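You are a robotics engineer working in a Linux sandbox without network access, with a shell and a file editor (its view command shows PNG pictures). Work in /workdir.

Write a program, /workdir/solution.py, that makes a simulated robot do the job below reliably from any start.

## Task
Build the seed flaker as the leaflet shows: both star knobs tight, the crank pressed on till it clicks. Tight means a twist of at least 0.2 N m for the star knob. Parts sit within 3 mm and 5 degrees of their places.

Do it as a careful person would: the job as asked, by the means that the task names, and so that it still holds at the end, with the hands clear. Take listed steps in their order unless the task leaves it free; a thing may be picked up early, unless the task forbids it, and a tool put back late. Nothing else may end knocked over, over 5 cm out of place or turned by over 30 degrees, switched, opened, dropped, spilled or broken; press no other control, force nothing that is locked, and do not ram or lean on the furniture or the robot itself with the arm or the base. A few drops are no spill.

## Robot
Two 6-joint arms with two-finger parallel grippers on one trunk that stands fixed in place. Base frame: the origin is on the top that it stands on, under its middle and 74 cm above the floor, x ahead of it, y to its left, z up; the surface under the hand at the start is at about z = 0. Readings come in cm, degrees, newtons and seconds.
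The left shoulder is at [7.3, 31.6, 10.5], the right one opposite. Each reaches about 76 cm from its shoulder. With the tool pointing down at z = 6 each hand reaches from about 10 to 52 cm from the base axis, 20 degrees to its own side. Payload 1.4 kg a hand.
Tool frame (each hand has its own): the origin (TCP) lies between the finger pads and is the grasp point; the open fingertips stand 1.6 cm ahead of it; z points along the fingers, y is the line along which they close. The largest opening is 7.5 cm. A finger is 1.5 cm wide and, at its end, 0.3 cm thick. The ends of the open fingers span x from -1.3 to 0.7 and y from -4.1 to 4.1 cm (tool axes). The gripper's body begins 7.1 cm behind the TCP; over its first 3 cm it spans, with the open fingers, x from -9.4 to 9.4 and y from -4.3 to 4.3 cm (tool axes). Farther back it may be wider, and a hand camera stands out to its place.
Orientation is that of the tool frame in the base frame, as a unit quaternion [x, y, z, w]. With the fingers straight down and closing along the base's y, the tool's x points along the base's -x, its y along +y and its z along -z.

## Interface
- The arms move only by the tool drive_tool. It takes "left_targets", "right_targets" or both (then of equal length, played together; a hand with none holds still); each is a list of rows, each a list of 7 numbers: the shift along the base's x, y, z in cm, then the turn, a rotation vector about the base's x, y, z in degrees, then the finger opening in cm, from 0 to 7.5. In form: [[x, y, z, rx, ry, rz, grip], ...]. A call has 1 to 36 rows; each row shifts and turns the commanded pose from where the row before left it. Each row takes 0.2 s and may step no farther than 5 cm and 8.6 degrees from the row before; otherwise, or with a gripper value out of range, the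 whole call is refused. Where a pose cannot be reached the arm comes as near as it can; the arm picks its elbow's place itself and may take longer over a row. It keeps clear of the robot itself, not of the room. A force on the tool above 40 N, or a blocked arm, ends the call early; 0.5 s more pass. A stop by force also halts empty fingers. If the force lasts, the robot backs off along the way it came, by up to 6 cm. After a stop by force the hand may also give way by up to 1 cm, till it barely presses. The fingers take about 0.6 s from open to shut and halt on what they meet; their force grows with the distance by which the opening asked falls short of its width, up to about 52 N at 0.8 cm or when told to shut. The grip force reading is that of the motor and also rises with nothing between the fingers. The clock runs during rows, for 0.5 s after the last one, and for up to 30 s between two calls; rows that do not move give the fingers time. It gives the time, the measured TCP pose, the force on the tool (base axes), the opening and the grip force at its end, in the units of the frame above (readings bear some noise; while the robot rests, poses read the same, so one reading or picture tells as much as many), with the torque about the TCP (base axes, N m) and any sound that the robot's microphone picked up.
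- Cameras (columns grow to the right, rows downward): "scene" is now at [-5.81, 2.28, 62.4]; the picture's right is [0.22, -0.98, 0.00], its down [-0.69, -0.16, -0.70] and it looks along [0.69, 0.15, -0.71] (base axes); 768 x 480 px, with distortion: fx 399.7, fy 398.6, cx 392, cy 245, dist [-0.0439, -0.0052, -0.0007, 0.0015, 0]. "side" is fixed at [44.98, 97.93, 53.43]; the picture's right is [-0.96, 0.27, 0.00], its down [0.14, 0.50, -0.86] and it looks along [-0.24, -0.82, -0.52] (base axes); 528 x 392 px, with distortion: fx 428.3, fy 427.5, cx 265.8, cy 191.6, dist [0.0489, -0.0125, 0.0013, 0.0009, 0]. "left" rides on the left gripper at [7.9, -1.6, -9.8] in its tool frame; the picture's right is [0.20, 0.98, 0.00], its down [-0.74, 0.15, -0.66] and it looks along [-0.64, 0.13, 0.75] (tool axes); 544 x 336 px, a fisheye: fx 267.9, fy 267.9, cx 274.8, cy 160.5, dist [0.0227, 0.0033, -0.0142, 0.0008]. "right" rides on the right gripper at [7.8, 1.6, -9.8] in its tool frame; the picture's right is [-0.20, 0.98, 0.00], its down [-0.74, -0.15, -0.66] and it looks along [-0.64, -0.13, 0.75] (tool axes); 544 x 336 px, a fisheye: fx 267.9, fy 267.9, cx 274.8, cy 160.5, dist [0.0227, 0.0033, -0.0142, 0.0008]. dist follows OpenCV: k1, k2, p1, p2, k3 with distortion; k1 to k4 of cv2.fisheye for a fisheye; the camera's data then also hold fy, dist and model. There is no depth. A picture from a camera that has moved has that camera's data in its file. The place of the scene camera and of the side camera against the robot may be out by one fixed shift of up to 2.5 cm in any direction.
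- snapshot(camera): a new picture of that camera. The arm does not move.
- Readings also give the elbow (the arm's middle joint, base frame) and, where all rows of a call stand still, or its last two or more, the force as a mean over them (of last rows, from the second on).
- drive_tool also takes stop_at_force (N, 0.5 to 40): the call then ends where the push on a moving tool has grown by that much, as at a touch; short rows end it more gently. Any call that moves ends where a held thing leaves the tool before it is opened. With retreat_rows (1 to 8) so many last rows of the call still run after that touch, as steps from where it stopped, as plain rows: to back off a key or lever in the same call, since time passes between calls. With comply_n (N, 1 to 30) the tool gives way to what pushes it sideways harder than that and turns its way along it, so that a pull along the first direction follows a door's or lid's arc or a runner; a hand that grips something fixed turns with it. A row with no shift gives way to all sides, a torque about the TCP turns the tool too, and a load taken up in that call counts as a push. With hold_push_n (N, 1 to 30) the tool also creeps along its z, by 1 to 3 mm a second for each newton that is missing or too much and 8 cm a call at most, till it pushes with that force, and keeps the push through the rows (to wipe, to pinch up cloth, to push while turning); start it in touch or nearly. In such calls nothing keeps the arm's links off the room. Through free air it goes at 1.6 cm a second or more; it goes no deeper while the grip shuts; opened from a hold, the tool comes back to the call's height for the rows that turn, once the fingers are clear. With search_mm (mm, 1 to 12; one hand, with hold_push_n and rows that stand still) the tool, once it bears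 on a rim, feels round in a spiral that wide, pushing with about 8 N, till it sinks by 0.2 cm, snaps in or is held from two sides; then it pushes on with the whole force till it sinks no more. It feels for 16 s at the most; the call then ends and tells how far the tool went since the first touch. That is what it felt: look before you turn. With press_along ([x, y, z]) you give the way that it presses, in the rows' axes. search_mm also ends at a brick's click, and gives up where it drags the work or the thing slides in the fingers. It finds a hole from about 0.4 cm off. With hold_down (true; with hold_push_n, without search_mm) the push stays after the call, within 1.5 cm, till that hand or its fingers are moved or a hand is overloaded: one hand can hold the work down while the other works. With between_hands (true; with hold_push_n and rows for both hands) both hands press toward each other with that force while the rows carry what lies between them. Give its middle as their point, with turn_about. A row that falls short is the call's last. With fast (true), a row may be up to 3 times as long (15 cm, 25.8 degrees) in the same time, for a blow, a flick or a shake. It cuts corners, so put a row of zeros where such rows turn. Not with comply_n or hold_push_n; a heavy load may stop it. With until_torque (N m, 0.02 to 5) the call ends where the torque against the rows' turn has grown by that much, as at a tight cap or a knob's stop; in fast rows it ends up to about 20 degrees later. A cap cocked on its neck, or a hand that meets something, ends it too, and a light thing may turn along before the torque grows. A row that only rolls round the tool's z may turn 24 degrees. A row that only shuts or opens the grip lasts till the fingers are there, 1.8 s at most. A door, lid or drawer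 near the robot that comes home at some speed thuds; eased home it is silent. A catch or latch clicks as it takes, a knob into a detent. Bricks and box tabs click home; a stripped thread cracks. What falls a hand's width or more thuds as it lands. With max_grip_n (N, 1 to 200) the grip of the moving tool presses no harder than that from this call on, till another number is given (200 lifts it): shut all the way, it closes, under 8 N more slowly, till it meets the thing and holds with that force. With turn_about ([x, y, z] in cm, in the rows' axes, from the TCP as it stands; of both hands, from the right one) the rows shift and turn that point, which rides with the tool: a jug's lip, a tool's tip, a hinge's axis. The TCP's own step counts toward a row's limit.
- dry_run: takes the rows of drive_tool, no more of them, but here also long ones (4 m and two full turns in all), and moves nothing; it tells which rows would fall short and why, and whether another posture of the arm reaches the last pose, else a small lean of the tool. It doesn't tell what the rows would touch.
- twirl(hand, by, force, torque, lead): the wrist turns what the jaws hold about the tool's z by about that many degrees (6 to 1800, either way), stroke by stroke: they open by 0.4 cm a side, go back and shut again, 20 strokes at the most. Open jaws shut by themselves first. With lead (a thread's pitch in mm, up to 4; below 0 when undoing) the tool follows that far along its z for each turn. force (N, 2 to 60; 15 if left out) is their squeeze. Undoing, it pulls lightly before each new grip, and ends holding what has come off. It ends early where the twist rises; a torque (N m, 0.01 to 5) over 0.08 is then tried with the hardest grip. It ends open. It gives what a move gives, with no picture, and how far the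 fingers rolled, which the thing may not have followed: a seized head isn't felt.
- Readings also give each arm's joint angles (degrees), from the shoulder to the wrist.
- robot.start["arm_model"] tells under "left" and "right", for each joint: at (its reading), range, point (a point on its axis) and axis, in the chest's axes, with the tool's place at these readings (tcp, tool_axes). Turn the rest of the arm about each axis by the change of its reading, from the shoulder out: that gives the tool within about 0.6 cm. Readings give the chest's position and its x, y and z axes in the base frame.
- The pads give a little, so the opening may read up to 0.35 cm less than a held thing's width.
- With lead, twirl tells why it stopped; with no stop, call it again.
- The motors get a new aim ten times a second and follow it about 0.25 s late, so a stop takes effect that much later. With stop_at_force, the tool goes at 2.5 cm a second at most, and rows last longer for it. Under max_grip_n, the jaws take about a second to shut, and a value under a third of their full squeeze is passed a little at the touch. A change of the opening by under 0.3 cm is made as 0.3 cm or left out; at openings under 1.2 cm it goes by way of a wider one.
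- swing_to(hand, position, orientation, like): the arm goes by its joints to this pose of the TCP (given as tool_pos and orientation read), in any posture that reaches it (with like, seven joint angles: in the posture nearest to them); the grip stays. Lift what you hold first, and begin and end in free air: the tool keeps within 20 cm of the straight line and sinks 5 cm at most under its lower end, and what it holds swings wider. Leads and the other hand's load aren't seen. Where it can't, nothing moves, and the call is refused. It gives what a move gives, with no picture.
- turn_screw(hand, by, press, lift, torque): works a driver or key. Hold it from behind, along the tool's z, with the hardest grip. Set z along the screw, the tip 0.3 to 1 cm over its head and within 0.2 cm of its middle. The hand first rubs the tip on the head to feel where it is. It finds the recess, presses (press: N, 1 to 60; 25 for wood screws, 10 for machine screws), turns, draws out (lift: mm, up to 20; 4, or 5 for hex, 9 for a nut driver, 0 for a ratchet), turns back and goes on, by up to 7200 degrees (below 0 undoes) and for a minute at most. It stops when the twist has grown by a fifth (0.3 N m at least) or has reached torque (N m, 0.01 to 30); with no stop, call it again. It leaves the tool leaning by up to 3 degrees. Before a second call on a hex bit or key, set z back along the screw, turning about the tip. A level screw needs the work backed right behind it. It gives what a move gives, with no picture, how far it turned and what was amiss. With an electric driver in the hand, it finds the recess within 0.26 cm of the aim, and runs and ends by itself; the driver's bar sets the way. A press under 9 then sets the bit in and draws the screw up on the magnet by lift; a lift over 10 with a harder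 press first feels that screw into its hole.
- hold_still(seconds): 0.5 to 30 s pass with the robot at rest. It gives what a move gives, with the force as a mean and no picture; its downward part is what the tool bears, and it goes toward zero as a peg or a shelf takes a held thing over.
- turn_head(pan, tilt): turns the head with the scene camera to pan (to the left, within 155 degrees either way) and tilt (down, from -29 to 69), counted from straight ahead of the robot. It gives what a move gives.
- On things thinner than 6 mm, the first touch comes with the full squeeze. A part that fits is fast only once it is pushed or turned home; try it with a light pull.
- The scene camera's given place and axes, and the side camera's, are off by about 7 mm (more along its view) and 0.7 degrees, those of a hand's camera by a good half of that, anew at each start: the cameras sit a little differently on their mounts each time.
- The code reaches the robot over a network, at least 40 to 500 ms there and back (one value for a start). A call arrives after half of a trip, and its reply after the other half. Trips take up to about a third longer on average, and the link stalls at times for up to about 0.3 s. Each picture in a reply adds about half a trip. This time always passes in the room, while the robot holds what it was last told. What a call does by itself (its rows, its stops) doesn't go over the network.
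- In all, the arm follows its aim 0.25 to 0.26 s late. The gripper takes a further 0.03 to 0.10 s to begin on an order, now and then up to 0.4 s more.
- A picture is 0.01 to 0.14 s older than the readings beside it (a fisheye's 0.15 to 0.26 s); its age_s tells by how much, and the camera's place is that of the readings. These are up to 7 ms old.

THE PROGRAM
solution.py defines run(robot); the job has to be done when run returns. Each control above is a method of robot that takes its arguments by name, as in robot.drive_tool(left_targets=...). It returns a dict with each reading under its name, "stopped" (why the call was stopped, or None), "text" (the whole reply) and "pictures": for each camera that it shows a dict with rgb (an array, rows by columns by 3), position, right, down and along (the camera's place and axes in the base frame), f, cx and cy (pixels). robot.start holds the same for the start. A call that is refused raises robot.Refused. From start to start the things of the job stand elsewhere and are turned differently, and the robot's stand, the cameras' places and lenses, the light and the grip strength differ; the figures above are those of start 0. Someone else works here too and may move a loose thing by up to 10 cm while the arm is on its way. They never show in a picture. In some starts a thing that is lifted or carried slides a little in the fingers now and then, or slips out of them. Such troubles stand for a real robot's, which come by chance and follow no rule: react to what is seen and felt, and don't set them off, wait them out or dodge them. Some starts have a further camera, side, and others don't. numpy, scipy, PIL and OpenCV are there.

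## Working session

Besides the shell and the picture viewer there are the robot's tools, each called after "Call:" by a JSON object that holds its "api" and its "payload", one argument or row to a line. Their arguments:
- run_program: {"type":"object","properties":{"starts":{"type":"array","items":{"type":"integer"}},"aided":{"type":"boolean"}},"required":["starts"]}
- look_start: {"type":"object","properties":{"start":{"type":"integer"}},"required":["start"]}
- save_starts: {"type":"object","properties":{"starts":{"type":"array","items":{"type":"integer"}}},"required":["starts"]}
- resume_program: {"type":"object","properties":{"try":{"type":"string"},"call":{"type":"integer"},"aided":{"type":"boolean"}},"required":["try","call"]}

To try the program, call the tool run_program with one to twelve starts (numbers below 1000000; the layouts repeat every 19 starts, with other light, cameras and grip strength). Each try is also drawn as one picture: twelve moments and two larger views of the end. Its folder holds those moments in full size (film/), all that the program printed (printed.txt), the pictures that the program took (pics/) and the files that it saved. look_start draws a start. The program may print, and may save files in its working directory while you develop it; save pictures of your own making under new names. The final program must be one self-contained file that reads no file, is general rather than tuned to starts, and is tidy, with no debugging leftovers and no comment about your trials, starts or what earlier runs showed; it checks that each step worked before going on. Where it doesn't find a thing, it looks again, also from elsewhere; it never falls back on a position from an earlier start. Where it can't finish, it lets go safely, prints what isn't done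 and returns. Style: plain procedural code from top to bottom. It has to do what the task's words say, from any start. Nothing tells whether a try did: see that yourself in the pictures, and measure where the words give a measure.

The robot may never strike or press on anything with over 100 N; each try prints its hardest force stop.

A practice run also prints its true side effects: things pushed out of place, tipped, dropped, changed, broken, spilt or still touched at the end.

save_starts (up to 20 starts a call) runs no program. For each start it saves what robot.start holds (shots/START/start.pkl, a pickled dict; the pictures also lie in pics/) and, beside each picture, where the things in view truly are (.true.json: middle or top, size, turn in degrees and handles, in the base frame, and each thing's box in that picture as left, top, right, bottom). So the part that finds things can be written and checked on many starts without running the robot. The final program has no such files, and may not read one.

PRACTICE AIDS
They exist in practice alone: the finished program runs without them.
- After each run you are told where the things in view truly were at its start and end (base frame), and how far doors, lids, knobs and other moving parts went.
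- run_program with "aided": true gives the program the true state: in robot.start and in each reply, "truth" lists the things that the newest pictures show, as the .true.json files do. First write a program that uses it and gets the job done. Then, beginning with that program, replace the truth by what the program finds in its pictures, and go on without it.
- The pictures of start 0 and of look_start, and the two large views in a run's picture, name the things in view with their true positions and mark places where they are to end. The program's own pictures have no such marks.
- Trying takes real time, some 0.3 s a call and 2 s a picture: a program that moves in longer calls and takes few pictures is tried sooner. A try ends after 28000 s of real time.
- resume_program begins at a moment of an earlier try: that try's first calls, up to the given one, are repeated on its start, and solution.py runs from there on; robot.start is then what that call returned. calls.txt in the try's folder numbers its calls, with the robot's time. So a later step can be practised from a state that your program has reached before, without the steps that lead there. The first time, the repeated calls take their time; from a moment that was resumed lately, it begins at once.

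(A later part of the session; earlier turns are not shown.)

```bash
cd /workdir; cat src/40_vision.py
```

```text
# ------------------------------------------------------------------------------------------ seeing
# A colour is a range of log(red / green), of log(green / blue) and of brightness.

COLOURS = {"green": ((-0.9, -0.15), (0.1, 0.7), (0.08, 1)), "red": ((0.65, 3), (-0.3, 0.45), (0.12, 1)),
           "copper": ((0.5, 1.7), (0.4, 2), (0.06, 0.85)), "wood": ((0.17, 0.65), (0.22, 1.0), (0.14, 1.1)),
           "brass": ((0.08, 0.55), (0.65, 3), (0.05, 1.1)), "steel": ((-0.13, 0.13), (-0.16, 0.16), (0.1, 1.1)),
           "cream": ((-0.08, 0.14), (-0.05, 0.3), (0.36, 1.1))}
DIRECTIONS = 8
TRAY_HALVES = np.array([(15.5, 14.3), (15.5, 16.8)])
SOFT_EDGES = {"long": 0.1, "short": 0.1, "crank": 0.08}
NOTHING = [], np.zeros((0, 4))


def to_pixels(lens, q):
    x, y, z, k = q[..., 0], q[..., 1], q[..., 2], lens["dist"]
    if lens["model"] == "fisheye":
        r = np.hypot(x, y) + 1e-9
        t = np.arctan2(r, z)
        s = t * t
        s = np.where(t < 1.3, t * (1 + s * (k[0] + s * (k[1] + s * (k[2] + s * k[3])))), 9) / r
        u, v = x * s, y * s
    else:
        a, b = np.clip(x / np.maximum(z, 0.01), -1.6, 1.6), np.clip(y / np.maximum(z, 0.01), -1.6, 1.6)
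        s = a * a + b * b
        gain = 1 + s * (k[0] + s * (k[1] + s * k[4]))
        u = a * gain + 2 * k[2] * a * b + k[3] * (s + 2 * a * a)
        v = b * gain + k[2] * (s + 2 * b * b) + 2 * k[3] * a * b
    return np.stack([lens["f"] * u + lens["cx"], lens["fy"] * v + lens["cy"]], -1)


def in_view(lens, uv):
    """Which pixels show the room, not the lens's rim or the gripper's own body."""
    rows, columns = lens["rgb"].shape[:2]
    u, v = uv[..., 0], uv[..., 1]
    inside = (u > 4) & (u < columns - 5) & (v > 4) & (v < rows - 5)
    if lens["model"] == "fisheye":
        inside &= (np.hypot(u - lens["cx"], v - lens["cy"]) < 275) & (v < 250)
    return inside


def sample(image, uv):
    grid = uv.reshape(len(uv), -1, 2).astype(np.float32)
    values = cv2.remap(image, grid, None, cv2.INTER_LINEAR, borderMode=cv2.BORDER_REPLICATE)
    return values.reshape(uv.shape[:-1] + image.shape[2:])


def look_up(maps, uv, layer):
    _, rows, columns = maps.shape
    u = np.clip(uv[..., 0] + 0.5, 0, columns - 1).astype(np.int32)
    v = np.clip(uv[..., 1] + 0.5, 0, rows - 1).astype(np.int32)
    return maps.ravel()[(layer * rows + v) * columns + u]


def take(camera):
    raw = WORLD.robot.snapshot(camera=camera)["pictures"][camera]
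    if camera in HANDS:
        note_tool(camera, read_camera(raw) @ inv(WORLD.arms[camera].mount))
    return developed(camera, raw)


def developed(camera, raw):
    eye = camera + " eye"
    if camera not in HANDS and (eye not in WORLD.nodes or norm(twist_of(inv(WORLD.head) @ read_camera(raw))) > 0.1):
        WORLD.head = read_camera(raw)
        set_node(eye, None, WORLD.head, [1.3, 1.3, 1.5, 0.7, 0.7, 0.7])
    image = cv2.GaussianBlur(raw["rgb"].astype(np.float32) / 255, (0, 0), 0.7)
    return SimpleNamespace(camera=camera, eye=eye, lens=raw, image=image, maps={}, robot=robot_screens(camera),
                           taken_from=pose(eye))


def keep(picture, slot):
    """Gives the picture a node of its own, so that it can still be used when the camera has moved on."""
    set_node(f"picture {slot}", picture.eye, at())
    picture.eye = f"picture {slot}"
    hand_over(picture.eye, None)
    return picture


def colour_map(picture, colour):
    """How well each pixel has that colour, once the cast of the light is taken out."""
    if "hues" not in picture.maps:
        logs = np.log(picture.image + 0.02)
        hues = logs[..., :2] - logs[..., 1:]
        grey = (np.abs(hues) < 0.25).all(2) & (picture.image.max(2) < 0.97) & (picture.image[..., 1] > 0.15)
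        cast = np.median(hues[grey], axis=0) if grey.any() else 0
        picture.maps["hues"] = np.dstack([hues - cast, picture.image.max(2)])
    if colour not in picture.maps:
        low, high = np.array(COLOURS[colour], np.float32).T
        inside = np.minimum(picture.maps["hues"] - low, high - picture.maps["hues"]).min(2)
        picture.maps[colour] = np.clip(inside / 0.08 + 0.6, 0, 1)
        if colour == "cream":
            picture.maps[colour] *= 0.4 + 0.6 * tray_map(picture)
        if colour == "steel":
            root = np.sqrt(picture.image[..., 1])
            grain = cv2.blur(np.abs(root - cv2.GaussianBlur(root, (0, 0), 2)), (7, 7))
            picture.maps[colour] *= np.clip(grain / 0.008 - 0.5, 0, 1)
    return picture.maps[colour]


def tray_map(picture):
    """Where the trays are in the picture: only against them does a pale colour tell much."""
    mask = np.zeros(picture.image.shape[:2], np.float32)
    for tray in WORLD.trays:
        xs, ys = (np.linspace(0.8 - h, h - 0.8, 9) for h in tray.half)
        uv = to_pixels(picture.lens, apply(inv(pose(picture.eye)) @ tray.T, corners(xs, ys, [0.7]))).reshape(9, 9, 2)
        for i, j in product(range(8), repeat=2):
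            cell = uv[i:i + 2, j:j + 2].reshape(4, 2)[[0, 1, 3, 2]]
            if np.abs(cell).max() < 1000:
                cv2.fillConvexPoly(mask, cell.astype(np.int32), 1)
    return mask


def edge_maps(picture, reach):
    """For each direction of the normal, how clear an edge runs within about reach pixels."""
    if "edges" not in picture.maps:
        root = np.sqrt(picture.image + 0.01)
        gx, gy = cv2.Sobel(root, -1, 1, 0, scale=0.25), cv2.Sobel(root, -1, 0, 1, scale=0.25)
        xx, xy, yy = (cv2.transform(a * b, np.ones((1, 3))) for a, b in ((gx, gx), (gx, gy), (gy, gy)))
        layers = []
        for k in range(DIRECTIONS):
            c, s = (float(x) for x in heading(180 * k / DIRECTIONS)[:2])
            across = xx * c * c + 2 * xy * c * s + yy * s * s
            strength = np.sqrt(np.abs(across))
            clear = np.maximum(strength - 1.5 * np.sqrt(np.abs(xx + yy - across)) - 0.012, 0)
            step = (round(s * 1.3), round(c * 1.3))
            crest = (strength >= np.roll(strength, step, (0, 1))) & (strength >= np.roll(strength, np.negative(step), (0, 1)))
            layers.append(crest * clear / (clear + 0.03))
        picture.maps["edges"] = layers
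    reach = min((1, 2, 4, 8), key=lambda r: abs(np.log(r / reach)))
    if reach not in picture.maps:
        disc = cv2.getStructuringElement(cv2.MORPH_ELLIPSE, (2 * int(reach * 0.8 + 0.5) + 1,) * 2)
        maps = np.array([cv2.GaussianBlur(cv2.dilate(m, disc), (0, 0), reach * 0.6) for m in picture.maps["edges"]])
        maps[:, [0, -1]] = maps[:, :, [0, -1]] = 0.2
        picture.maps[reach] = maps
    return picture.maps[reach]


def layer_of(normals):
    return np.round(np.arctan2(normals[..., 1], normals[..., 0]) / np.pi * DIRECTIONS).astype(int) % DIRECTIONS


def gripper_bodies(T, width):
    return [(FINGERS[s], T @ at(y=s * width / 2)) for s in (-1, 1)] + [(PALM, T)]


def link_balls(hand, q):
    """Balls that cover the arm up to the gripper: rows of middle and radius."""
    arm = WORLD.arms[hand]
    _, points, axes = chain(arm, q + arm.errors[:6])
    path = [points[0] - 2 * UP] + [points[1] + (points[2] - points[1]) * s for s in (0, 0.25, 0.5, 0.75, 1)]
    path += [points[2] + (points[3] - points[2]) * s for s in (0.25, 0.5, 0.75, 1)]
    path += [points[4] - 6 * axes[4] * arm.axes[4, 0], points[4], points[5]]
    return np.c_[np.array(path), [6, 6, 5, 4.5, 5, 6, 6.5, 5.5, 5, 5, 5, 4.5, 4.5]]


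def robot_screens(camera, angles=None):
    """What of the robot may hide things from that camera: bodies with how much to grow them, and balls."""
    own, bodies, balls = [], [], [np.zeros((0, 4))]
    for hand in HANDS:
        q = (angles or {}).get(hand, WORLD.arms[hand].q)
        gripper = gripper_bodies(true_tool(hand, q), WORLD.arms[hand].width)
        if hand == camera:
            own = [(shape, T, 0.07) for shape, T in gripper[:2]]
        else:
            bodies += [(shape, T, 0.15) for shape, T in gripper]
            balls.append(link_balls(hand, q))
    return own, bodies, np.vstack(balls)


def part_screens(skip=()):
    return [(shape_of(name), pose(name), -0.03) for name in sorted(WORLD.found) if name not in skip]


def screens(picture, name=None):
    """All that may hide that part in the picture."""
    own, bodies, balls = picture.robot
    change = pose(picture.eye) @ inv(picture.taken_from)
    return [(shape, change @ T, grow) for shape, T, grow in own] + bodies + part_screens([name]), balls


def unhidden(points, eye, covers):
    """Which of the points, in the base frame, can be seen from eye."""
    bodies, balls = covers
    rays = points - eye
    lengths = norm(rays, axis=1)
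    rays = rays / lengths[:, None]
    middles = np.vstack([balls[:, :3]] + [apply(T, shape["middle"]) for shape, T, _ in bodies]) - eye
    radii = np.r_[balls[:, 3], [shape["radius"] + 0.2 for shape, _, _ in bodies]][:, None]
    along = np.clip(middles @ rays.T, 0, lengths)
    crossed = (middles ** 2).sum(1)[:, None] - 2 * along * (middles @ rays.T) + along ** 2 < radii ** 2
    free = ~crossed[:len(balls)].any(0)
    for near, (shape, T, grow) in zip(crossed[len(balls):], bodies):
        near = near & free
        if near.any():
            back = inv(T)
            free[near] = ~behind(shape, apply(back, points[near]), apply(back, eye), grow)
    return free


def edges_in_sight(lens, camera_pose, shape, T, covers):
    eye = apply(inv(T), camera_pose[:3, 3])
    edges = outline(shape, eye)
    edges = edges[in_view(lens, to_pixels(lens, apply(inv(camera_pose) @ T, edges[:, :3])))]
    edges = edges[~behind(shape, edges[:, :3], eye, -0.03)]
    return edges[unhidden(apply(T, edges[:, :3]), camera_pose[:3, 3], covers)]


def projected(lens, T, edges):
    """Pixels, normals and weights of edge points, and how the pixels move with a twist of the shape."""
    R, points = T[:3, :3], edges[:, :3]
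    q = apply(T, points)
    uvs = to_pixels(lens, q + np.vstack([np.zeros(3), R.T * 0.01])[:, None])
    shift = (uvs[1:] - uvs[0]).transpose(1, 2, 0) / 0.01
    moves = np.concatenate([shift, np.cross(points[:, None], shift) * RAD], 2)
    along = np.einsum("nij,nj->ni", shift, edges[:, 3:6])
    scale = norm(along, axis=1) + 1e-9
    normals = along[:, ::-1] * (-1, 1) / scale[:, None]
    return uvs[0], normals, np.minimum(scale * 0.05, 3 * edges[:, 6]), moves


def edge_offsets(picture, uv, normals, slack):
    """How far along each normal the nearest clear edge lies, and how clear it is."""
    reach = max(2.5, round(2.5 * slack)) + 1
    steps = np.arange(-reach, reach + 0.1, 0.5)
    line_points = uv[:, None] + normals[:, None] * steps[:, None]
    aside = (normals[:, ::-1] * (-1.3, 1.3))[:, None]
    profile = sum(sample(picture.image, line_points + k * aside) for k in (-1, 0, 1)) / 3
    slope = norm(profile[:, 4:] - profile[:, :-4], axis=2) / (2 * np.sqrt(profile.mean((1, 2)) + 0.01))[:, None]
    left, mid, right, steps = slope[:, :-2], slope[:, 1:-1], slope[:, 2:], steps[3:-3]
    merit = (mid >= left) * (mid > right) * (mid > 0.015) * mid / (mid + 0.06) * np.exp(-0.5 * (steps / slack) ** 2)
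    best = np.arange(len(uv)), merit.argmax(1)
    a, b, c = left[best], mid[best], right[best]
    offsets = steps[best[1]] + 0.5 * np.clip(0.5 * (a - c) / np.minimum(a - 2 * b + c, -1e-6), -0.5, 0.5)
    return offsets, (merit[best] > 0) * b * b / (b * b + 0.04 ** 2)


def rough_twists(picture, T, edges, cover):
    """The few twists, as likely as cover allows, that lay the edges best on those of the picture."""
    uv, normals, weights, moves = projected(picture.lens, T, edges[::1 + len(edges) // 140])
    across = np.einsum("ni,nij->nj", normals, moves)
    weights, layers, sure = weights / weights.sum(), layer_of(normals), inv(cover)
    metric = across.T @ (across * weights[:, None])
    size = np.sqrt(np.trace(metric @ cover))
    best, count = np.zeros((1, 6)), 1200 if size > 4 else 300
    while size > 0.6:
        spread = np.linalg.cholesky(inv(sure + metric * 2 / size ** 2) if len(best) > 1 else cover * 1.5)
        tries = np.vstack([best, best[WORLD.dice.integers(len(best), size=count)]
                           + WORLD.dice.normal(size=(count, 6)) @ spread.T])
        places = uv + (tries @ moves.reshape(-1, 6).T).reshape(len(tries), -1, 2)
        merit = look_up(edge_maps(picture, size * 0.55), places, layers) @ weights
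        merit -= 0.004 * np.einsum("ni,ni->n", tries @ sure, tries)
        best, size = [], size * 0.65
        for _ in range(10):
            best.append(tries[merit.argmax()])
            apart = tries - best[-1]
            merit[np.einsum("ni,ni->n", apart @ metric, apart) < max(size * 0.6, 0.8) ** 2] -= 9
        best = np.array(best)
    return best[:3]


def snapped(picture, T, edges, cover, start, slacks):
    """Draws the edges onto those of the picture, beginning at the pose start."""
    sure, now = inv(cover), start
    uv, normals = projected(picture.lens, now, edges)[:2]
    across = np.abs(normals @ uv.T - (normals * uv).sum(1)[:, None])
    gaps = (uv ** 2).sum(1) - 2 * uv @ uv.T + (uv ** 2).sum(1)[:, None]
    crowded = ((across > 0.7) & (across < 2.8) & (gaps < 30) & (np.abs(normals @ normals.T) > 0.97)).any(1)
    for slack in slacks:
        uv, normals, weights, moves = projected(picture.lens, now, edges)
        weights = weights * np.where(crowded, 0.3, 1)
        offsets, clear = edge_offsets(picture, uv, normals, slack)
        across = np.einsum("ni,nij->nj", normals, moves)
        trust = weights * clear / (1 + (offsets / (0.7 * slack)) ** 2) / (0.5 * slack) ** 2
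        information, pull = across.T @ (across * trust[:, None]), across.T @ (trust * offsets)
        step = np.linalg.solve(information + sure, pull - sure @ twist_of(inv(T) @ now))
        now = now @ twist(step)
    hits = weights * np.minimum(clear * 2, 1) * np.exp(-0.5 * ((offsets - across @ step) / 0.8) ** 2)
    moved = twist_of(inv(T) @ now)
    return SimpleNamespace(T=now, information=information, pull=pull - information @ step, amount=weights.sum(),
                           quality=hits.sum() / weights.sum(), surprise=moved @ sure @ moved,
                           edges=edges, hits=hits / weights)


def fitted(picture, shape, T, cover, covers):
    """The best fit of a shape that is believed at T in the base frame, or None if too little of it shows."""
    camera, cover = pose(picture.eye), cover + np.eye(6) * 1e-5
    seen = inv(camera) @ T
    edges = edges_in_sight(picture.lens, camera, shape, T, covers)
    if len(edges) < 12:
        return None
    fits = [snapped(picture, seen, edges, cover, seen @ twist(x), (1.3, 1.1, 0.9))
            for x in rough_twists(picture, seen, edges, cover)]
    best = max(fits, key=lambda fit: fit.quality - 0.004 * fit.surprise)
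    edges = edges_in_sight(picture.lens, camera, shape, camera @ best.T, covers)
    return snapped(picture, seen, edges, cover, best.T, (1.0, 0.9, 0.9)) if len(edges) >= 12 else None


def colour_share(picture, shape, T, covers):
    """How much of what shows of the shape has its colour."""
    points = apply(T, shape["spots"])
    uv = to_pixels(picture.lens, apply(inv(pose(picture.eye)), points))
    shown = in_view(picture.lens, uv) & unhidden(points, pose(picture.eye)[:3, 3], covers)
    values = [look_up(colour_map(picture, tint)[None], place, 0)
              for tint, place, ok in zip(shape["tints"], uv, shown) if ok]
    return (sum(values) + 0.6) / (len(values) + 1)


def measure(picture, name, slip=0):
    """Fits a part in the picture, or gives None if too little of it shows; slip is a further covariance."""
    shape, covers = shape_of(name), screens(picture, name)
    fit = fitted(picture, shape, pose(name), doubt(name, picture.eye) + slip, covers)
    if fit is None or fit.amount < 3:
        return None
    fit.colour = colour_share(picture, shape, pose(picture.eye) @ fit.T, covers)
    fit.quality += SOFT_EDGES.get(kind_of(name), 0)
    fit.good = fit.quality > (0.55 if fit.colour > 0.3 else 0.66) and fit.surprise < 50
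    return fit


def slip_of(name):
    """How a part may have shifted unseen: in the fingers, in its seat or on the top."""
    parent = WORLD.nodes[name].parent
    if parent in HANDS:
        return (0.5, 0.1, 0.5, 2, 7, 2), pose(parent) @ at(z=1)
    if parent == "foot":
        return np.r_[0.06 + 0.3 * np.abs(PLACES[name].way), 1.5, 1.5, 0.7], frame(pose(name)[:3, 3], pose("foot")[:3, :3])
    return SLIDING * 0.7, level(pose(name))


def track(picture, name):
    """Refines a part's pose: True if it was seen, False if it isn't where believed, None if out of sight."""
    fit = measure(picture, name)
    if fit is not None and fit.amount > 6 and (fit.quality < 0.72 or not fit.good):
        wide = measure(picture, name, spread_of(name, *slip_of(name)))
        if wide is not None and wide.good and wide.quality > fit.quality + 0.12 and wide.amount > 0.7 * fit.amount:
            loosen(name, *slip_of(name))
            fit = wide
    if fit is not None and fit.good:
        learn(name, picture.eye, fit.T, fit.information, fit.pull)
    return fit and fit.good


def track_all(picture, names):
    """Tracks the parts, the large ones first, as they steady the camera's pose for the small ones."""
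    eye = pose(picture.eye)[:3, 3]
    order = sorted(names, key=lambda name: (norm(pose(name)[:3, 3] - eye) / shape_of(name)["radius"], name))
    return {name: track(picture, name) for name in order}


def track_fingers(picture):
    """Refines the place of a hand's camera from the edges of its fingers."""
    hand, both = picture.camera, new_shape()
    for shape, T in gripper_bodies(at(), WORLD.arms[hand].width)[:2]:
        both["edges"].append(np.c_[apply(T, shape["edges"][:, :3]), shape["edges"][:, 3:]])
        for solid in shape["solids"][:2]:
            add_solid(both, apply(T, solid), None)
    fit = fitted(picture, finished(both), pose(hand), doubt(hand, picture.eye), NOTHING)
    if fit is not None and fit.quality > 0.4:
        learn(hand, picture.eye, fit.T, fit.information * 0.5, fit.pull * 0.5)
    return fit


def floor_under(points):
    """The height of the tray or the top under these points."""
    heights = np.zeros(np.shape(points)[:-1])
    for tray in WORLD.trays:
        heights[(np.abs(apply(inv(tray.T), points)[..., :2]) < tray.half).all(-1)] = 0.4
    return heights


def placings(picture, name, places, covers):
    """The most promising resting poses of a part over these places, by its colours and edges."""
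    shape, camera, lens = shape_of(name), pose(picture.eye), picture.lens
    back, tints = inv(camera), sorted(set(shape["tints"]))
    colours, layers = np.array([colour_map(picture, t) for t in tints]), np.searchsorted(tints, shape["tints"])
    places = places + floor_under(places)[:, None] * UP
    found = []
    for rest in shape["rests"]:
        middles = places + apply(rest, shape["middle"])[2] * UP
        uv = to_pixels(lens, apply(back, middles))
        halo = int(shape["radius"] * 0.3 * lens["f"] / np.median(norm(middles - camera[:3, 3], axis=1))) * 2 + 3
        near = in_view(lens, uv) & (look_up(cv2.blur(colours.max(0), (halo, halo))[None], uv, 0) > 0.15)
        near[near] = unhidden(middles[near], camera[:3, 3], covers)
        period = shape["period"] if rest[2, 2] > 0.9 or shape["period"] == 360 else 360
        yaws = np.linspace(0, period, int(period * RAD * shape["radius"] / 1.0) + 1, endpoint=False)
        cells = np.floor(places[near, :2] / 12) @ (1, 100)
        for cell, yaw in product(np.unique(cells), yaws):
            group = places[near][cells == cell]
            T = at(yaw=yaw) @ rest
            T[:2, 3] -= apply(T, shape["middle"])[:2]
            shifts = (group @ back[:3, :3].T)[:, None].astype(np.float32)
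            uv = to_pixels(lens, apply(back @ T, shape["spots"]).astype(np.float32) + shifts)
            tinted = look_up(colours, uv, layers).mean(1)
            keep = tinted > max(0.3, 0.6 * tinted.max())
            if not keep.any():
                continue
            group, shifts, tinted, middle = group[keep], shifts[keep], tinted[keep], frame(group[keep].mean(0)) @ T
            eye = apply(inv(middle), camera[:3, 3])
            edges = outline(shape, eye)
            edges = edges[::1 + len(edges) // 160]
            edges = edges[~behind(shape, edges[:, :3], eye, -0.03)]
            _, normals, weights, _ = projected(lens, back @ middle, edges)
            uv = to_pixels(lens, apply(back @ T, edges[:, :3]).astype(np.float32) + shifts)
            maps = edge_maps(picture, 0.3 * lens["f"] / norm(eye))
            merit = look_up(maps, uv, layer_of(normals)) @ weights / weights.sum() + 0.4 * tinted
            for _ in range(2):
                i = merit.argmax()
                found.append((merit[i], frame(group[i]) @ T))
                merit[norm(group - group[i], axis=1) < 1.5] = 0
    best = []
    for _, T in sorted(found, key=lambda pair: -pair[0]):
        if len(best) < 8 and all(norm(twist_of(inv(T) @ other) / (1, 1, 0.5, 25, 25, 25)) > 1 for other in best):
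            best.append(T)
    return best


def evidence(picture, name):
    """How much the picture speaks for the part being where it is believed, or against it."""
    fit = measure(picture, name)
    if fit is None:
        return 0, None
    return (fit.quality + 0.5 * min(fit.colour, 0.8) - 0.004 * fit.surprise - 0.92) * np.sqrt(fit.amount), fit


def middle_of(name):
    return apply(pose(name), shape_of(name)["middle"])


def search(pictures, name, middle, half):
    """Looks for a part that rests in the rectangle about middle, and starts it afresh if it is there."""
    WORLD.found.discard(name)
    grid = [np.arange(-h, h, 0.5) + m for m, h in zip(middle, half)]
    places = np.stack(np.meshgrid(*grid, 0), -1).reshape(-1, 3)
    for part in WORLD.found:
        shape = shape_of(part)
        local = apply(inv(pose(part)), places + middle_of(part)[2] * UP) - shape["middle"]
        places = places[(np.abs(local) > np.ptp(shape["points"], axis=0) / 2 + 0.7).any(1)]
    hopes = []
    for picture in pictures:
        for T in placings(picture, name, places, screens(picture)):
            set_node(name, None, T, RESTING + SLIDING * 0.5, level(T))
            merit, fit = evidence(picture, name)
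            if merit > 0:
                seen = pose(picture.eye) @ fit.T
                hopes.append((merit, at(*seen[:2, 3], T[2, 3], yaw_of(seen @ inv(T))) @ frame(turn=T[:3, :3]), picture))
    best, best_merit, tried = None, 0.5, []
    for merit, T, source in sorted(hopes, key=lambda hope: -hope[0]):
        if (len(tried) > 5 or any(norm(twist_of(inv(T) @ before) / (1, 1, 1, 15, 15, 15)) < 0.4 for before in tried)
                or any(gap(shape_of(name), T, shape_of(part), pose(part)) < 0 or
                       norm(apply(T, shape_of(name)["middle"]) - middle_of(part)) < 2.2 for part in WORLD.found)):
            continue
        tried.append(T)
        set_node(name, None, T, RESTING + SLIDING * 0.3, level(T))
        merit += sum(evidence(picture, name)[0] for picture in pictures if picture is not source)
        if merit > best_merit:
            best, best_merit = (T, source), merit
    if best is None:
        return False
    set_node(name, None, best[0], RESTING + SLIDING * 0.4, level(best[0]))
    WORLD.found.add(name)
    for picture in sorted(pictures, key=lambda picture: picture is not best[1]):
        track(picture, name)
    return best_merit


def label_side(picture):
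    """Above zero if the picture shows the foot's label at its front or none at its back, else below."""
    T, eye, vote = pose("foot"), pose(picture.eye), 0
    for s in (-1, 1):
        points = apply(T, corners(np.linspace(-2.4, 2.4, 9), [s * 6.55], (0.95, 1.3, 1.65)))
        uv = to_pixels(picture.lens, apply(inv(eye), points))
        shown = in_view(picture.lens, uv) & unhidden(points, eye[:3, 3], screens(picture))
        if shown.any():
            area = cv2.contourArea(cv2.convexHull(uv[shown].astype(np.float32)))
            green = look_up(colour_map(picture, "green")[None], uv[shown], 0).mean()
            vote += s * (green - 0.5) * np.sqrt(area)
    return vote


def find_trays(picture):
    """The two dark trays on the bright top, the left one first; none if one of them doesn't show."""
    xs, ys, eye = np.arange(0, 72, 0.25), np.arange(-50, 90, 0.25), pose(picture.eye)
    points = np.stack(np.meshgrid(xs, ys, 0.7), -1)[:, :, 0]
    uv = to_pixels(picture.lens, apply(inv(eye), points))
    shown = in_view(picture.lens, uv)
    shown[shown] = unhidden(points[shown], eye[:3, 3], (picture.robot[1], picture.robot[2]))
    colours = sample(picture.image, uv)
    colours /= np.percentile(colours[shown], 80, axis=0)
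    grey = np.ptp(np.log(colours + 0.02), axis=2) < 0.35
    dark = (np.clip((0.52 - colours.mean(2)) / 0.15, -1, 1) * (grey & shown)).astype(np.float32)
    around = np.stack(np.meshgrid(*[np.arange(-22, 22.1, 0.25)] * 2, 0), -1)[:, :, 0]
    trays = []
    for half, side in zip(TRAY_HALVES, (1, -1)):
        tries = []
        for yaw in range(-20, 21):
            outside = (np.abs(apply(at(yaw=-yaw), around)[..., :2]) - half).max(2)
            rim = -outside * np.exp(-0.5 * outside ** 2)
            merit = cv2.filter2D(dark, -1, rim / np.abs(rim).sum(), borderType=cv2.BORDER_CONSTANT)
            merit[side * (ys - 20) < 0] = 0
            tries.append((merit.max(), *points.reshape(-1, 3)[merit.argmax(), :2], 0, yaw))
        log("tray", np.round(max(tries), 2))
        if max(tries)[0] < 0.3:
            return []
        trays.append(SimpleNamespace(T=at(*max(tries)[1:]), half=half))
    return trays
```

```bash
cd /workdir; cat src/50_motion.py
```

```text
# ------------------------------------------------------------------------------------------ moving
# Goals are motor angles. The joints trail their aims by an amount that is learnt on the way, and
# they stop at the same place only when they come in the same way: that is what settle is for.

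BACK_OFF = np.array([1.8, -1.8, -1.8, 1.8, 1.8, 1.8])
EASING = (1, 1, 0.5, 0.25, 0.12, 0.06, 0.025, 0, 0)
FRICTION = np.array([0.25, 0.5, 0.35, 0.35, 0.35, 0.25])
STIFFNESS = np.array([1.4, 1.4, 1.4, 0.175, 0.175, 0.175])
PITCH = np.array([0, 1, 1, 1, 0, 0])
MAST = np.array([[0, 0, z, 6.5] for z in range(0, 60, 7)], float)


def other(hand):
    return HANDS[hand == "left"]


def rows_to(arm, aims):
    rows = []
    for aim in aims:
        step = np.concatenate([aim[:3, 3] - arm.aim[:3, 3], turn_of(aim[:3, :3] @ arm.aim[:3, :3].T)])
        count = int(max(norm(step[:3]) / 4.9, norm(step[3:]) / 8.5)) + 1
        rows += [[float(x) for x in step / count] + [float(arm.grip)]] * count
        arm.aim = aim
    return rows


def drive(hand, aims, **options):
    """Sends the tool through these aims, a row each; tells why it stopped, or None."""
    arm = WORLD.arms[hand]
    rows = rows_to(arm, aims)
    for first in range(0, len(rows), 36):
        reply = note(WORLD.robot.drive_tool(**{hand + "_targets": rows[first:first + 36]}, **options))
        stopped = reply["stopped"] or next((key for key in reply if "out of reach" in key), None)
        if stopped:
            arm.aim, arm.planned = read_tool(reply, hand), arm.q
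            return stopped
    return None


def play(hand, path, **options):
    """Runs through these motor angles; a joint that turns against the way it settles gets its friction's worth more."""
    arm, aims = WORLD.arms[hand], []
    for q in path:
        arm.course = np.where(np.abs(q - arm.planned) > 0.02, np.sign(q - arm.planned) + np.sign(BACK_OFF), arm.course)
        arm.planned = q
        aims.append(chain(arm, q - arm.lag + arm.course * FRICTION)[0])
    return drive(hand, aims, **options)


def set_grip(hand, width, **options):
    arm = WORLD.arms[hand]
    arm.grip = float(np.clip(width, 0, 7.5))
    drive(hand, [arm.aim], **options)
    return arm.width


def surroundings(hand, skip=(), other_at=None):
    """What that hand has to keep clear of: the parts, and the other arm as it stands or at given angles."""
    skip = set(skip) | {WORLD.arms[hand].holds}
    bodies = [(shape_of(name), pose(name), 0) for name in sorted(WORLD.found - skip)] + list(WORLD.unknown.values())
    balls = [MAST]
    for q in [WORLD.arms[other(hand)].q] if other_at is None else other_at:
        bodies += [(shape, T, 1.0) for shape, T in gripper_bodies(true_tool(other(hand), q), WORLD.arms[other(hand)].width)]
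        balls.append(link_balls(other(hand), q))
    middles = np.array([apply(T, shape["middle"]) for shape, T, _ in bodies]).reshape(-1, 3)
    return bodies, middles, np.array([shape["radius"] for shape, _, _ in bodies]), np.vstack(balls)


def room_at(points):
    """How far points are from what stands round the trays: leaflet, jars, wall, wall shelf and cloth."""
    rear = max([tray.T[0, 3] + tray.half[0] for tray in WORLD.trays], default=55)
    right = min([tray.T[1, 3] - tray.half[1] for tray in WORLD.trays], default=-25)
    x, y, z = (points - (rear, right, 0)).T
    return np.min([1 + 0.45 * z - x, 7 - x, y + 26, np.maximum(x + 42, 50 - z), np.maximum(y + 6, z - 6)], axis=0)


def clearance(hand, q, around, width=None, load=None):
    """The least room that the arm and its load (shape, pose in the tool) have at these motor angles."""
    bodies, middles, radii, balls = around
    tool, links = true_tool(hand, q), link_balls(hand, q)
    own = gripper_bodies(tool, WORLD.arms[hand].width if width is None else width)
    own += [(load[0], tool @ load[1])] if load else []
    room = min(4, (norm(links[:, None, :3] - balls[:, :3], axis=2) - links[:, 3:] - balls[:, 3]).min(),
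               (np.minimum(links[5:, 2], room_at(links[5:, :3])) - links[5:, 3]).min())
    for i in np.nonzero((norm(links[5:, None, :3] - middles, axis=2) - links[5:, 3:] - radii).min(0) < room)[0]:
        shape, T, _ = bodies[i]
        room = min(room, (distance_to(shape, apply(inv(T), links[5:, :3])) - links[5:, 3]).min() + 1)
    near = np.vstack([balls, links[:4]])
    for shape, T in own:
        points = apply(T, shape["points"])
        room = min(room, (points[:, 2] - floor_under(points) * (3 if load else 1)).min(), room_at(points).min(),
                   (distance_to(shape, apply(inv(T), near[:, :3])) - near[:, 3]).min() + 1)
        for i in np.nonzero(norm(middles - apply(T, shape["middle"]), axis=1) - radii - shape["radius"] < room)[0]:
            room = min(room, gap(shape, T, *bodies[i][:2]) - bodies[i][2])
    return room


def load_of(hand):
    name = WORLD.arms[hand].holds
    return name and (shape_of(name), relative(name, hand))


def sweep(hand, a, b):
    """About how far any point of the hand or its load goes from a to b."""
    arm = WORLD.arms[hand]
    A, B = chain(arm, a)[0], chain(arm, b)[0]
    return norm(A[:3, 3] - B[:3, 3]) + 0.2 * norm(turn_of(inv(A) @ B)) + 0.03 * norm(a - b)


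def route(hand, goal, around):
    """Motor angles to go through on a clear way to goal: a road map whose roads are checked as needed."""
    start, load, dice = WORLD.arms[hand].q, load_of(hand), WORLD.dice
    stops = [start, goal]
    rooms = [clearance(hand, q, around, load=load) for q in stops]

    def passable(i, j, need):
        length, done = sweep(hand, stops[i], stops[j]) + 1e-6, min(max(rooms[i] - 0.5, 0.7), 3)
        while done < length:
            room = clearance(hand, stops[i] + (stops[j] - stops[i]) * done / length, around, load=load)
            ease_off = 0.12 * (need - 1) * np.array([done, length - done]) - 0.3 / need
            if room < min(need, *(np.array([rooms[i], rooms[j]]) + ease_off)):
                return False
            done += max(0.8, room)
        return True

    verdicts = {}
    for extra, need in ((0, 2.0), (25, 2.0), (40, 1.8), (80, 1.4), (160, 1.0)):
        verdicts = {road: clear for road, clear in verdicts.items() if clear or need == 2}
        for i in range(extra):
            if i % 4:
                q = start + (goal - start) * np.clip(dice.uniform(-0.5, 1.5), 0, 1)
                q = q + dice.uniform(0.2, 1.3) * dice.normal((0, -14, -14, 5, 0, 0), (12, 12, 14, 14, 6, 12))
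            else:
                away = dice.uniform(0, 8, 2)
                q = motors_for(hand, at(z=away[0]) @ true_tool(hand, stops[i % 8 // 4]) @ at(z=-away[1] * (i % 3 > 0)))
            room = clearance(hand, q, around, load=load) if joint_margin(hand, q) > 2 else 0
            if room > need:
                stops.append(q)
                rooms.append(room)
        costs = norm((np.array(stops)[:, None] - np.array(stops)) * (1, 1, 1, 0.7, 0.7, 0.5), axis=2) + 5
        while True:
            for road in (road for road, clear in verdicts.items() if not clear):
                costs[road] = costs[road[::-1]] = 0
            before = dijkstra(costs, indices=1, return_predecessors=True)[1]
            if before[0] < 0:
                break
            way = [0]
            while way[-1] != 1:
                way.append(before[way[-1]])
            for road in zip(way, way[1:]):
                if road not in verdicts:
                    verdicts[road] = passable(*road, need)
                if not verdicts[road]:
                    break
            else:
                return [stops[i] for i in way]
    raise Trouble(f"the {hand} arm finds no clear way")


def paced(hand, stops):
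    """Rows along the stops that start and end gently."""
    arm, path = WORLD.arms[hand], []
    for a, b in zip(stops, stops[1:]):
        poses = [chain(arm, a + (b - a) * s)[0] for s in np.linspace(0, 1, 5)]
        steps = np.array([twist_of(inv(A) @ B) for A, B in zip(poses, poses[1:])])
        count = int(4 * max(norm(steps[:, :3], axis=1).max() / 3.5, norm(steps[:, 3:], axis=1).max() / 7.8)) + 1
        shares = np.r_[0.4, np.arange(count) + 1, count + 0.6, count + 0.8] / (count + 0.8)
        path += [a + (b - a) * s for s in shares]
    return path


def travel(hand, goal, skip=(), exact=False):
    """Goes to these motor angles by a clear way; exact settles there."""
    end = goal + BACK_OFF if exact else goal
    if WORLD.arms[other(hand)].holds is None and (clearance(hand, end, surroundings(hand, WORLD.found), load=load_of(hand))
                                                  < clearance(hand, end, surroundings(hand, WORLD.found, []), load=load_of(hand)) - 1):
        park(other(hand))
    path = paced(hand, route(hand, end, surroundings(hand, skip)))
    if exact:
        return settle(hand, goal, path)
    stopped = play(hand, path + [goal])
    if stopped:
        raise Trouble(f"the {hand} arm was stopped on its way: {stopped}")


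def settle(hand, goal, lead_in=(), moving=np.ones(6), back=BACK_OFF):
    """Comes to rest at these motor angles, always from the same side, and learns how far the joints trail."""
    arm = WORLD.arms[hand]
    goal = np.where(moving, goal, arm.planned)
    stopped = play(hand, list(lead_in) + [goal + back * moving * share for share in EASING[bool(len(lead_in)):]])
    if stopped:
        raise Trouble(f"the {hand} arm was stopped on its way: {stopped}")
    miss = (arm.q - goal) * moving
    arm.lag = np.clip(arm.lag + miss - np.clip(miss * 0.55, -0.13, 0.13), -4, 4)


def reach(hand, tool):
    q = motors_for(hand, tool)
    if joint_margin(hand, q) < 0.3:
        raise Trouble(f"the {hand} arm can't reach")
    return q


def straight(hand, A, B, step=1.0):
    """Motor angles along the straight line from one tool pose to another."""
    change = twist_of(inv(A) @ B)
    count = int(max(norm(change[:3]) / step, norm(change[3:]) / 4)) + 1
    return [reach(hand, between(A, B, (i + 1) / count)) for i in range(count)]


def shift(hand, by, step=1.0, **options):
    """Moves the tool straight by so much; tells why it stopped, or None."""
    path = straight(hand, pose(hand), frame(by) @ pose(hand), step)
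    return play(hand, path + path[-1:], **options)


def park(hand):
    """Swings the arm to its own side, out of the cameras' way."""
    azimuth, out, height = (112, 42, 17) if hand == "left" else (-20, 22, 20)
    place = WORLD.arms[hand].points[0] * (1, 1, 0) + heading(azimuth) * out + height * UP
    travel(hand, motors_for(hand, tool_at(place, azimuth, 25)))
```

```bash
cd /workdir; cat src/60_looking.py src/70_places.py
```

```text
# ----------------------------------------------------------------------------------------- looking

def viewpoint(hand, targets, around, aside=(), distances=(20, 34), covers=None, tries=120):
    """Motor angles from which the hand's camera sees most of each group of target points.

    Views that differ from those out of the places in aside are preferred.
    """
    arm = WORLD.arms[hand]
    lens = arm.lens
    middle, mount = np.mean([points.mean(0) for points in targets], axis=0), relative(hand + " eye", hand)
    bodies, balls = covers or (part_screens(), NOTHING[1])
    views = []
    for i in range(tries * 6):
        turn, down, pitch, roll = WORLD.dice.uniform((-85, 12, -22, -20), (85, 70, 3, 20))
        camera = at(*middle, bearing(middle - arm.points[0]) + turn) @ turned(y=90 + down) @ turned(z=90 + roll)
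        camera = camera @ at(z=-WORLD.dice.uniform(*distances)) @ turned(x=pitch) @ turned(y=WORLD.dice.uniform(-18, 18))
        q = arm.q if i == 0 else motors_for(hand, camera @ inv(mount))
        if joint_margin(hand, q) < 3:
            continue
        tool = true_tool(hand, q)
        camera = tool @ mount
        fingers = [(shape, T, 0.3) for shape, T in gripper_bodies(tool, 7.5)[:2]]
        shares = [(in_view(lens, to_pixels(lens, apply(inv(camera), points)) * 1.1 - (27, 14))
                   & unhidden(points, camera[:3, 3], (bodies + fingers, balls))).mean() for points in targets]
        ray = (middle - camera[:3, 3]) / norm(middle - camera[:3, 3])
        novelty = min([norm(np.cross(ray, middle - place)) / norm(middle - place) for place in aside], default=1)
        merit = np.prod(np.add(shares, 0.02)) ** (1 / len(shares)) * (0.25 + novelty) / np.sqrt(norm(middle - camera[:3, 3]))
        views.append((merit * (1.25 if i == 0 else 1), q))
        if len(views) >= tries:
            break
    for _, q in sorted(views, key=lambda view: -view[0]):
        if clearance(hand, q, around, 7.5) > 2.5:
            return q
    return None


def go_and_look(hand, targets, aside=(), distances=(20, 34)):
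    """A picture of the target points from a good place, or None if there is none."""
    q = viewpoint(hand, targets, surroundings(hand), aside, distances)
    if q is None:
        return None
    WORLD.arms[hand].grip = 7.5
    travel(hand, q)
    return take(hand)


def area_points(middle, half):
    return corners(*(np.linspace(m + 2 - h, m + h - 2, 7) for m, h in zip(middle, half)), (1, 4))


def blind_box(middle, half, height):
    """A body that keeps the arms out of a box in which parts may stand unseen."""
    shape = new_shape()
    add_solid(shape, corners(*((-h, h) for h in half), (0, height)), None)
    return finished(shape), at(*middle), 0


def bench():
    """The middle and the half sides of the area that the trays span, with a strip in front of them."""
    low = np.min([tray.T[:2, 3] - tray.half for tray in WORLD.trays], axis=0) - (7, 1)
    high = np.max([tray.T[:2, 3] + tray.half for tray in WORLD.trays], axis=0) + 1
    return (low + high) / 2, (high - low) / 2


def survey():
    """Finds the trays and all parts, and learns the errors of the arms and of their cameras on the way."""
    for hand in HANDS:
        park(hand)
    WORLD.found = set()
    for pan, tilt in ((20, 54), (28, 48), (10, 50)):
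        note(WORLD.robot.turn_head(pan=pan, tilt=tilt))
        scene = take("scene")
        WORLD.trays = find_trays(scene)
        if len(WORLD.trays) == 2 and search([scene], "foot", *bench()):
            break
    else:
        raise Trouble("the foot and the two trays are not in sight")
    for name in PARTS[1:]:
        if kind_of(name) not in ("side", "long", "short", "panel", "crank"):
            search([scene], name, *bench())
    WORLD.unknown = {hand: blind_box(tray.T[:2, 3], tray.half, 14.5) for hand, tray in zip(HANDS, WORLD.trays)}
    pictures, votes = [], {name: 0 for name in PARTS}
    for hand, tray in zip(HANDS, WORLD.trays):
        foot, places = apply(pose("foot"), SHAPES["foot"]["edges"][::8, :3]) + 0.1 * UP, []
        for targets in ([[foot]] if hand == "left" else []) + [[area_points(tray.T[:2, 3], tray.half)]] * 3:
            picture = go_and_look(hand, targets, places, (26, 42))
            if picture is not None:
                track_fingers(picture)
                for name, seen in track_all(picture, WORLD.found).items():
                    votes[name] += {True: 1, False: -1, None: 0}[seen]
                places.append(pose(picture.eye)[:3, 3])
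                pictures.append(keep(picture, len(pictures)))
        if hand == "left":
            park(hand)
    WORLD.trays = find_trays(scene) or WORLD.trays
    WORLD.found -= {name for name in PARTS if votes[name] <= 0}
    for name in PARTS:
        if name not in WORLD.found:
            log("search", name, search(pictures + [scene], name, *bench()))
    if "foot" not in WORLD.found:
        raise Trouble("the foot is not in sight")
    vote = sum(label_side(picture) for picture in pictures + [scene])
    log("label", vote, votes)
    if vote < 0:
        set_node("foot", None, pose("foot") @ turned(z=180), RESTING + SLIDING * 0.2)
    for name in PARTS:
        if name not in WORLD.found:
            look_for(name)
    WORLD.unknown = {}
    WORLD.racks = [middle_of(name) for name in WORLD.found if kind_of(name) in ("side", "panel", "long", "short", "top")]


def look_for(name):
    """Searches for a part with the hands' cameras: first round where it was last, then all over the top."""
    middle, half = bench()
    areas = [(middle_of(name)[:2], (12, 12))] if name in WORLD.nodes else []
    areas += [(middle + half * (0, share), half * (1, 0.4)) for share in (-0.66, 0.66, 0)]
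    riders = set(WORLD.seats) - {name} if name == "foot" else set()
    before, tall = pose(name) if name in WORLD.nodes else at(), np.ptp(shape_of(name)["points"][:, 2]) + 1.5
    for middle, half in areas:
        hand = min(HANDS, key=lambda hand: norm(WORLD.arms[hand].points[0, :2] - middle) + 99 * bool(WORLD.arms[hand].holds))
        pictures, places = [], []
        for _ in range(3):
            WORLD.unknown["search"] = blind_box(middle, half, tall)
            picture = go_and_look(hand, [area_points(middle, half)], places, (22, 40))
            del WORLD.unknown["search"]
            if picture is None:
                continue
            track_all(picture, WORLD.found - riders)
            places.append(pose(picture.eye)[:3, 3])
            pictures.append(keep(picture, len(pictures)))
            WORLD.found -= riders
            found = len(pictures) > 1 and search(pictures, name, middle, half)
            WORLD.found |= riders
            log("look for", name, middle, found, found and twist_of(pose(name)))
            if found:
                if name == "foot" and abs(yaw_of(inv(before) @ pose(name))) > 90:
                    set_node(name, None, pose(name) @ turned(z=180), RESTING + SLIDING * 0.2)
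                return
    raise Trouble(f"the {name} is nowhere to be seen")
# ----------------------------------------------------------------------------- grasps and places

def pinches(point, azimuth, width, spare, tilts, best=20):
    """Grasps from above whose pads meet at point; spare is how much wider the fingers open for them."""
    return [SimpleNamespace(T=tool_at(point, azimuth + turn, tilt) @ at(z=-1), width=width, spare=spare,
                            cost=abs(tilt - best) / 10) for turn, tilt in product((0, 180), tilts)]


def all_round(grasps, turns):
    return [SimpleNamespace(**{**vars(grasp), "T": at(yaw=turn) @ grasp.T}) for grasp, turn in product(grasps, turns)]


CLOCK = range(0, 360, 30)
STROKE, THREAD, TIGHT = 110, 0.1, 0.34
GRASPS = {"foot": pinches((0, 0, 2.05), 90, 6.48, 1.0, (10, 20), 10),
          "side": pinches((0, 0, 9.6), 90, 1.4, 2.2, (0, 10, 20, 30), 10),
          "long": pinches((0, 0, 0.2), 0, 3.18, 1.6, (10, 20, 30)),
          "short": pinches((0, 0, 0.2), 0, 3.18, 1.6, (10, 20, 30)),
          "block": pinches((0, 0, 2.35), 90, 2.06, 1.6, (0, 10, 20, 30), 10),
          "panel": pinches((0, 0, 4.7), 0, 0.4, 2.2, (10, 20, 30, 40)),
          "top": all_round(pinches((3.3, 0, 0.7), 90, 3.8, 1.2, (10, 20, 30))
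                           + pinches((0, 3.1, 0.7), 0, 3.4, 1.2, (10, 20, 30)), (0, 180)),
          "knob": all_round(pinches((0, 0, 1.0), 0, 2.55, 2.0, (10, 16), 10), CLOCK[:6]),
          "crank": pinches((1.8, 2.8, 0.3), 90, 0.49, 1.6, (0, 15, 30)),
          "drawer": [grasp for x in (-1.6, 1.6) for grasp in pinches((x, -0.1, 2.9), 0, 1.0, 2.0, (0, 15, 30), 10)],
          "hopper": all_round(pinches((0, 3.4, 6.3), 0, 0.3, 2.2, (10, 20, 30, 40)), CLOCK),
          "lid": all_round(pinches((0, 0, 2.4), 0, 2.02, 2.2, (10, 20, 30, 40)), CLOCK[:6])}


def place(seats, holders, feelers, entry, slack=0.04, hover=0.25, way=UP, spare=1.0, short=0.0, bite=0.3):
    """Where a part belongs.

    seats: its equally good poses in the foot's frame. holders: the parts that take it.
    feelers: its points that have to go in first, and slack: how far aside they may be.
    It comes in against way, goes in from entry on, waits hover before that and is let go short of its seat,
    by opening the fingers by spare.
    """
    return SimpleNamespace(seats=seats, holders=holders, feelers=np.array(feelers, float), entry=entry, slack=slack,
                           hover=hover, way=np.array(way, float), spare=spare, short=short, bite=bite)


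def turns_of(seat, turns=(0, 180)):
    return [seat @ at(yaw=turn) for turn in turns]


def places_of_parts():
    sides, axle, middle = ["side 1", "side 2"], [(-SIDE_X, 0, 0), (SIDE_X, 0, 0)], [(0, 0, 0)]
    rear = [seat for lean in (0, 15) for seat in turns_of(at(0, NOTCH_Y, AXLE_HEIGHT) @ turned(x=lean))]
    front = [at(0, -NOTCH_Y, AXLE_HEIGHT) @ turned(x=lean) for lean in (25, 32)]
    places = {"short roller": place(rear, sides, axle, 3.92, 0.07, 1.4),
              "long roller": place(front, sides, axle, 3.92, 0.07, 1.4, spare=0.45, short=0.75),
              "top": place(turns_of(at(z=SIDE_TOP)), sides, axle, STUD_TIP - SIDE_TOP, 0.06, spare=0.8),
              "crank": place([at(6.5, -NOTCH_Y, AXLE_HEIGHT) @ turned(x=-turn) for turn in range(0, 181, 30)],
                             ["long roller"], middle, 1.5, way=(1, 0, 0)),
              "drawer": place([at(0, -4.8, FOOT_TOP)], sides, corners((-3.2, 3.2), [9.58], [0]), 9.58, 0.07, 0.4,
                              (0, -1, 0), 0.8, 4.4),
              "hopper": place(turns_of(at(z=PLATE_TOP - 0.8), CLOCK), ["top"], middle, 0.8, 0.08),
              "lid": place(turns_of(at(z=PLATE_TOP + 5.51), CLOCK), ["hopper"], middle, 0.69, 0.08)}
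    for i, s in ((1, -1), (2, 1)):
        side = f"side {i}"
        places[side] = place([at(s * SIDE_X, 0, SLOT_FLOOR, 90 + 90 * s)], ["foot"],
                             corners((-0.7, 0.7), (-4.8, 4.8), [0]), FOOT_TOP - SLOT_FLOOR)
        places[f"panel {i}"] = place(turns_of(at(0, -s * GROOVE_Y, 6.5)), sides, corners((-3.7, 3.7), [0], [0]), 6.0)
        places[f"knob {i}"] = place(turns_of(at(s * SIDE_X, 0, PLATE_TOP), CLOCK), [side], middle, STUD_TIP - PLATE_TOP, bite=-0.3)
        for j, y in ((i, NOTCH_Y), (i + 2, -NOTCH_Y)):
            places[f"block {j}"] = place(turns_of(at(s * SIDE_X, y, SIDE_TOP - 3)), [side],
                                         corners((-0.7, 0.7), (-0.5, 0.5), [0]), 3.0, spare=0.8)
    return places


PLACES = places_of_parts()


def seat_pose(name, seat):
    """Where that seat truly is, by the poses of the parts that make it up."""
    holders, points = PLACES[name].holders, apply(seat, PLACES[name].feelers)
    nearest = [min(holders, key=lambda holder: norm(WORLD.seats[holder][:3, 3] - point)) for point in points]
    mates = np.array([apply(relative(holder, "foot") @ inv(WORLD.seats[holder]), point)
                      for holder, point in zip(nearest, points)])
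    arms = (points - points.mean(0)) * (1, 1, 0)
    yaw = np.cross(arms, mates - points)[:, 2].sum() / ((arms ** 2).sum() + 1e-6) / RAD
    return pose("foot") @ at(*mates.mean(0), yaw) @ frame(-points.mean(0)) @ seat


def outward(name, distance):
    """The shift that draws a part so far out of its seat."""
    return frame(pose("foot")[:3, :3] @ PLACES[name].way * distance)


def retreat(tool, distance):
    """The shift that draws open fingers off a part, as steeply upward as they allow."""
    way = UP - tool[2, 1] * tool[:3, 1]
    return frame(way / norm(way) * distance) if tool[2, 2] < -0.5 else frame(-tool[:3, 2] * distance)


def ease(hand, tools):
    """How comfortable the least comfortable of these tool poses is for the arm; below zero if it won't do."""
    worst = 9
    for tool in tools:
        q = motors_for(hand, tool)
        if joint_margin(hand, q) < 3:
            return -1
        worst = min(worst, min(joint_margin(hand, q), 15) / 5 + min(q[2], 60) / 20 - norm(tool[:2, 3] - WORLD.arms[hand].points[0, :2]) / 15 + 5)
    return worst


def carries(name, start, goals, hands=HANDS):
    """The ways, best first, in which a hand can take a part from start to one of the goals.

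    A goal is the poses that the part goes through there, the one where it is let go first.
    """
    options, spare = [], PLACES[name].spare
    for hand, grasp in product(hands, GRASPS[kind_of(name)]):
        tool = start @ grasp.T
        taking = ease(hand, [tool, at(z=5) @ tool]) if tool[2, 2] < -0.4 else -1
        for i, goal in enumerate(goals if taking > 0 else ()):
            tools = [T @ grasp.T for T in goal]
            putting = ease(hand, tools + [retreat(tools[0], 3) @ tools[0]]) if tools[0][2, 2] < 0.1 else -1
            if putting > 0:
                options.append((grasp.cost - 0.5 * taking - putting, hand, grasp, i))
    arounds, clear = {hand: surroundings(hand, [name], []) for hand in hands}, {}
    for _, hand, grasp, i in sorted(options, key=lambda option: option[0]):
        if (hand, id(grasp)) not in clear:
            clear[hand, id(grasp)] = clearance(hand, motors_for(hand, start @ grasp.T), arounds[hand], grasp.width + grasp.spare) > 0.15
        if clear[hand, id(grasp)] and all(
                clearance(hand, motors_for(hand, T @ grasp.T), arounds[hand], grasp.width + min(spare, grasp.spare)) > 0.02
                for T in goals[i]):
            yield hand, grasp, i


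def seat_goals(name):
    spot = PLACES[name]
    goals = [[outward(name, out) @ seat_pose(name, seat) for out in (spot.short, spot.entry + 1.5)]
             for seat in spot.seats]
    return [goal + [goal[0] @ at(yaw=-STROKE)] for goal in goals] if kind_of(name) == "knob" else goals
```

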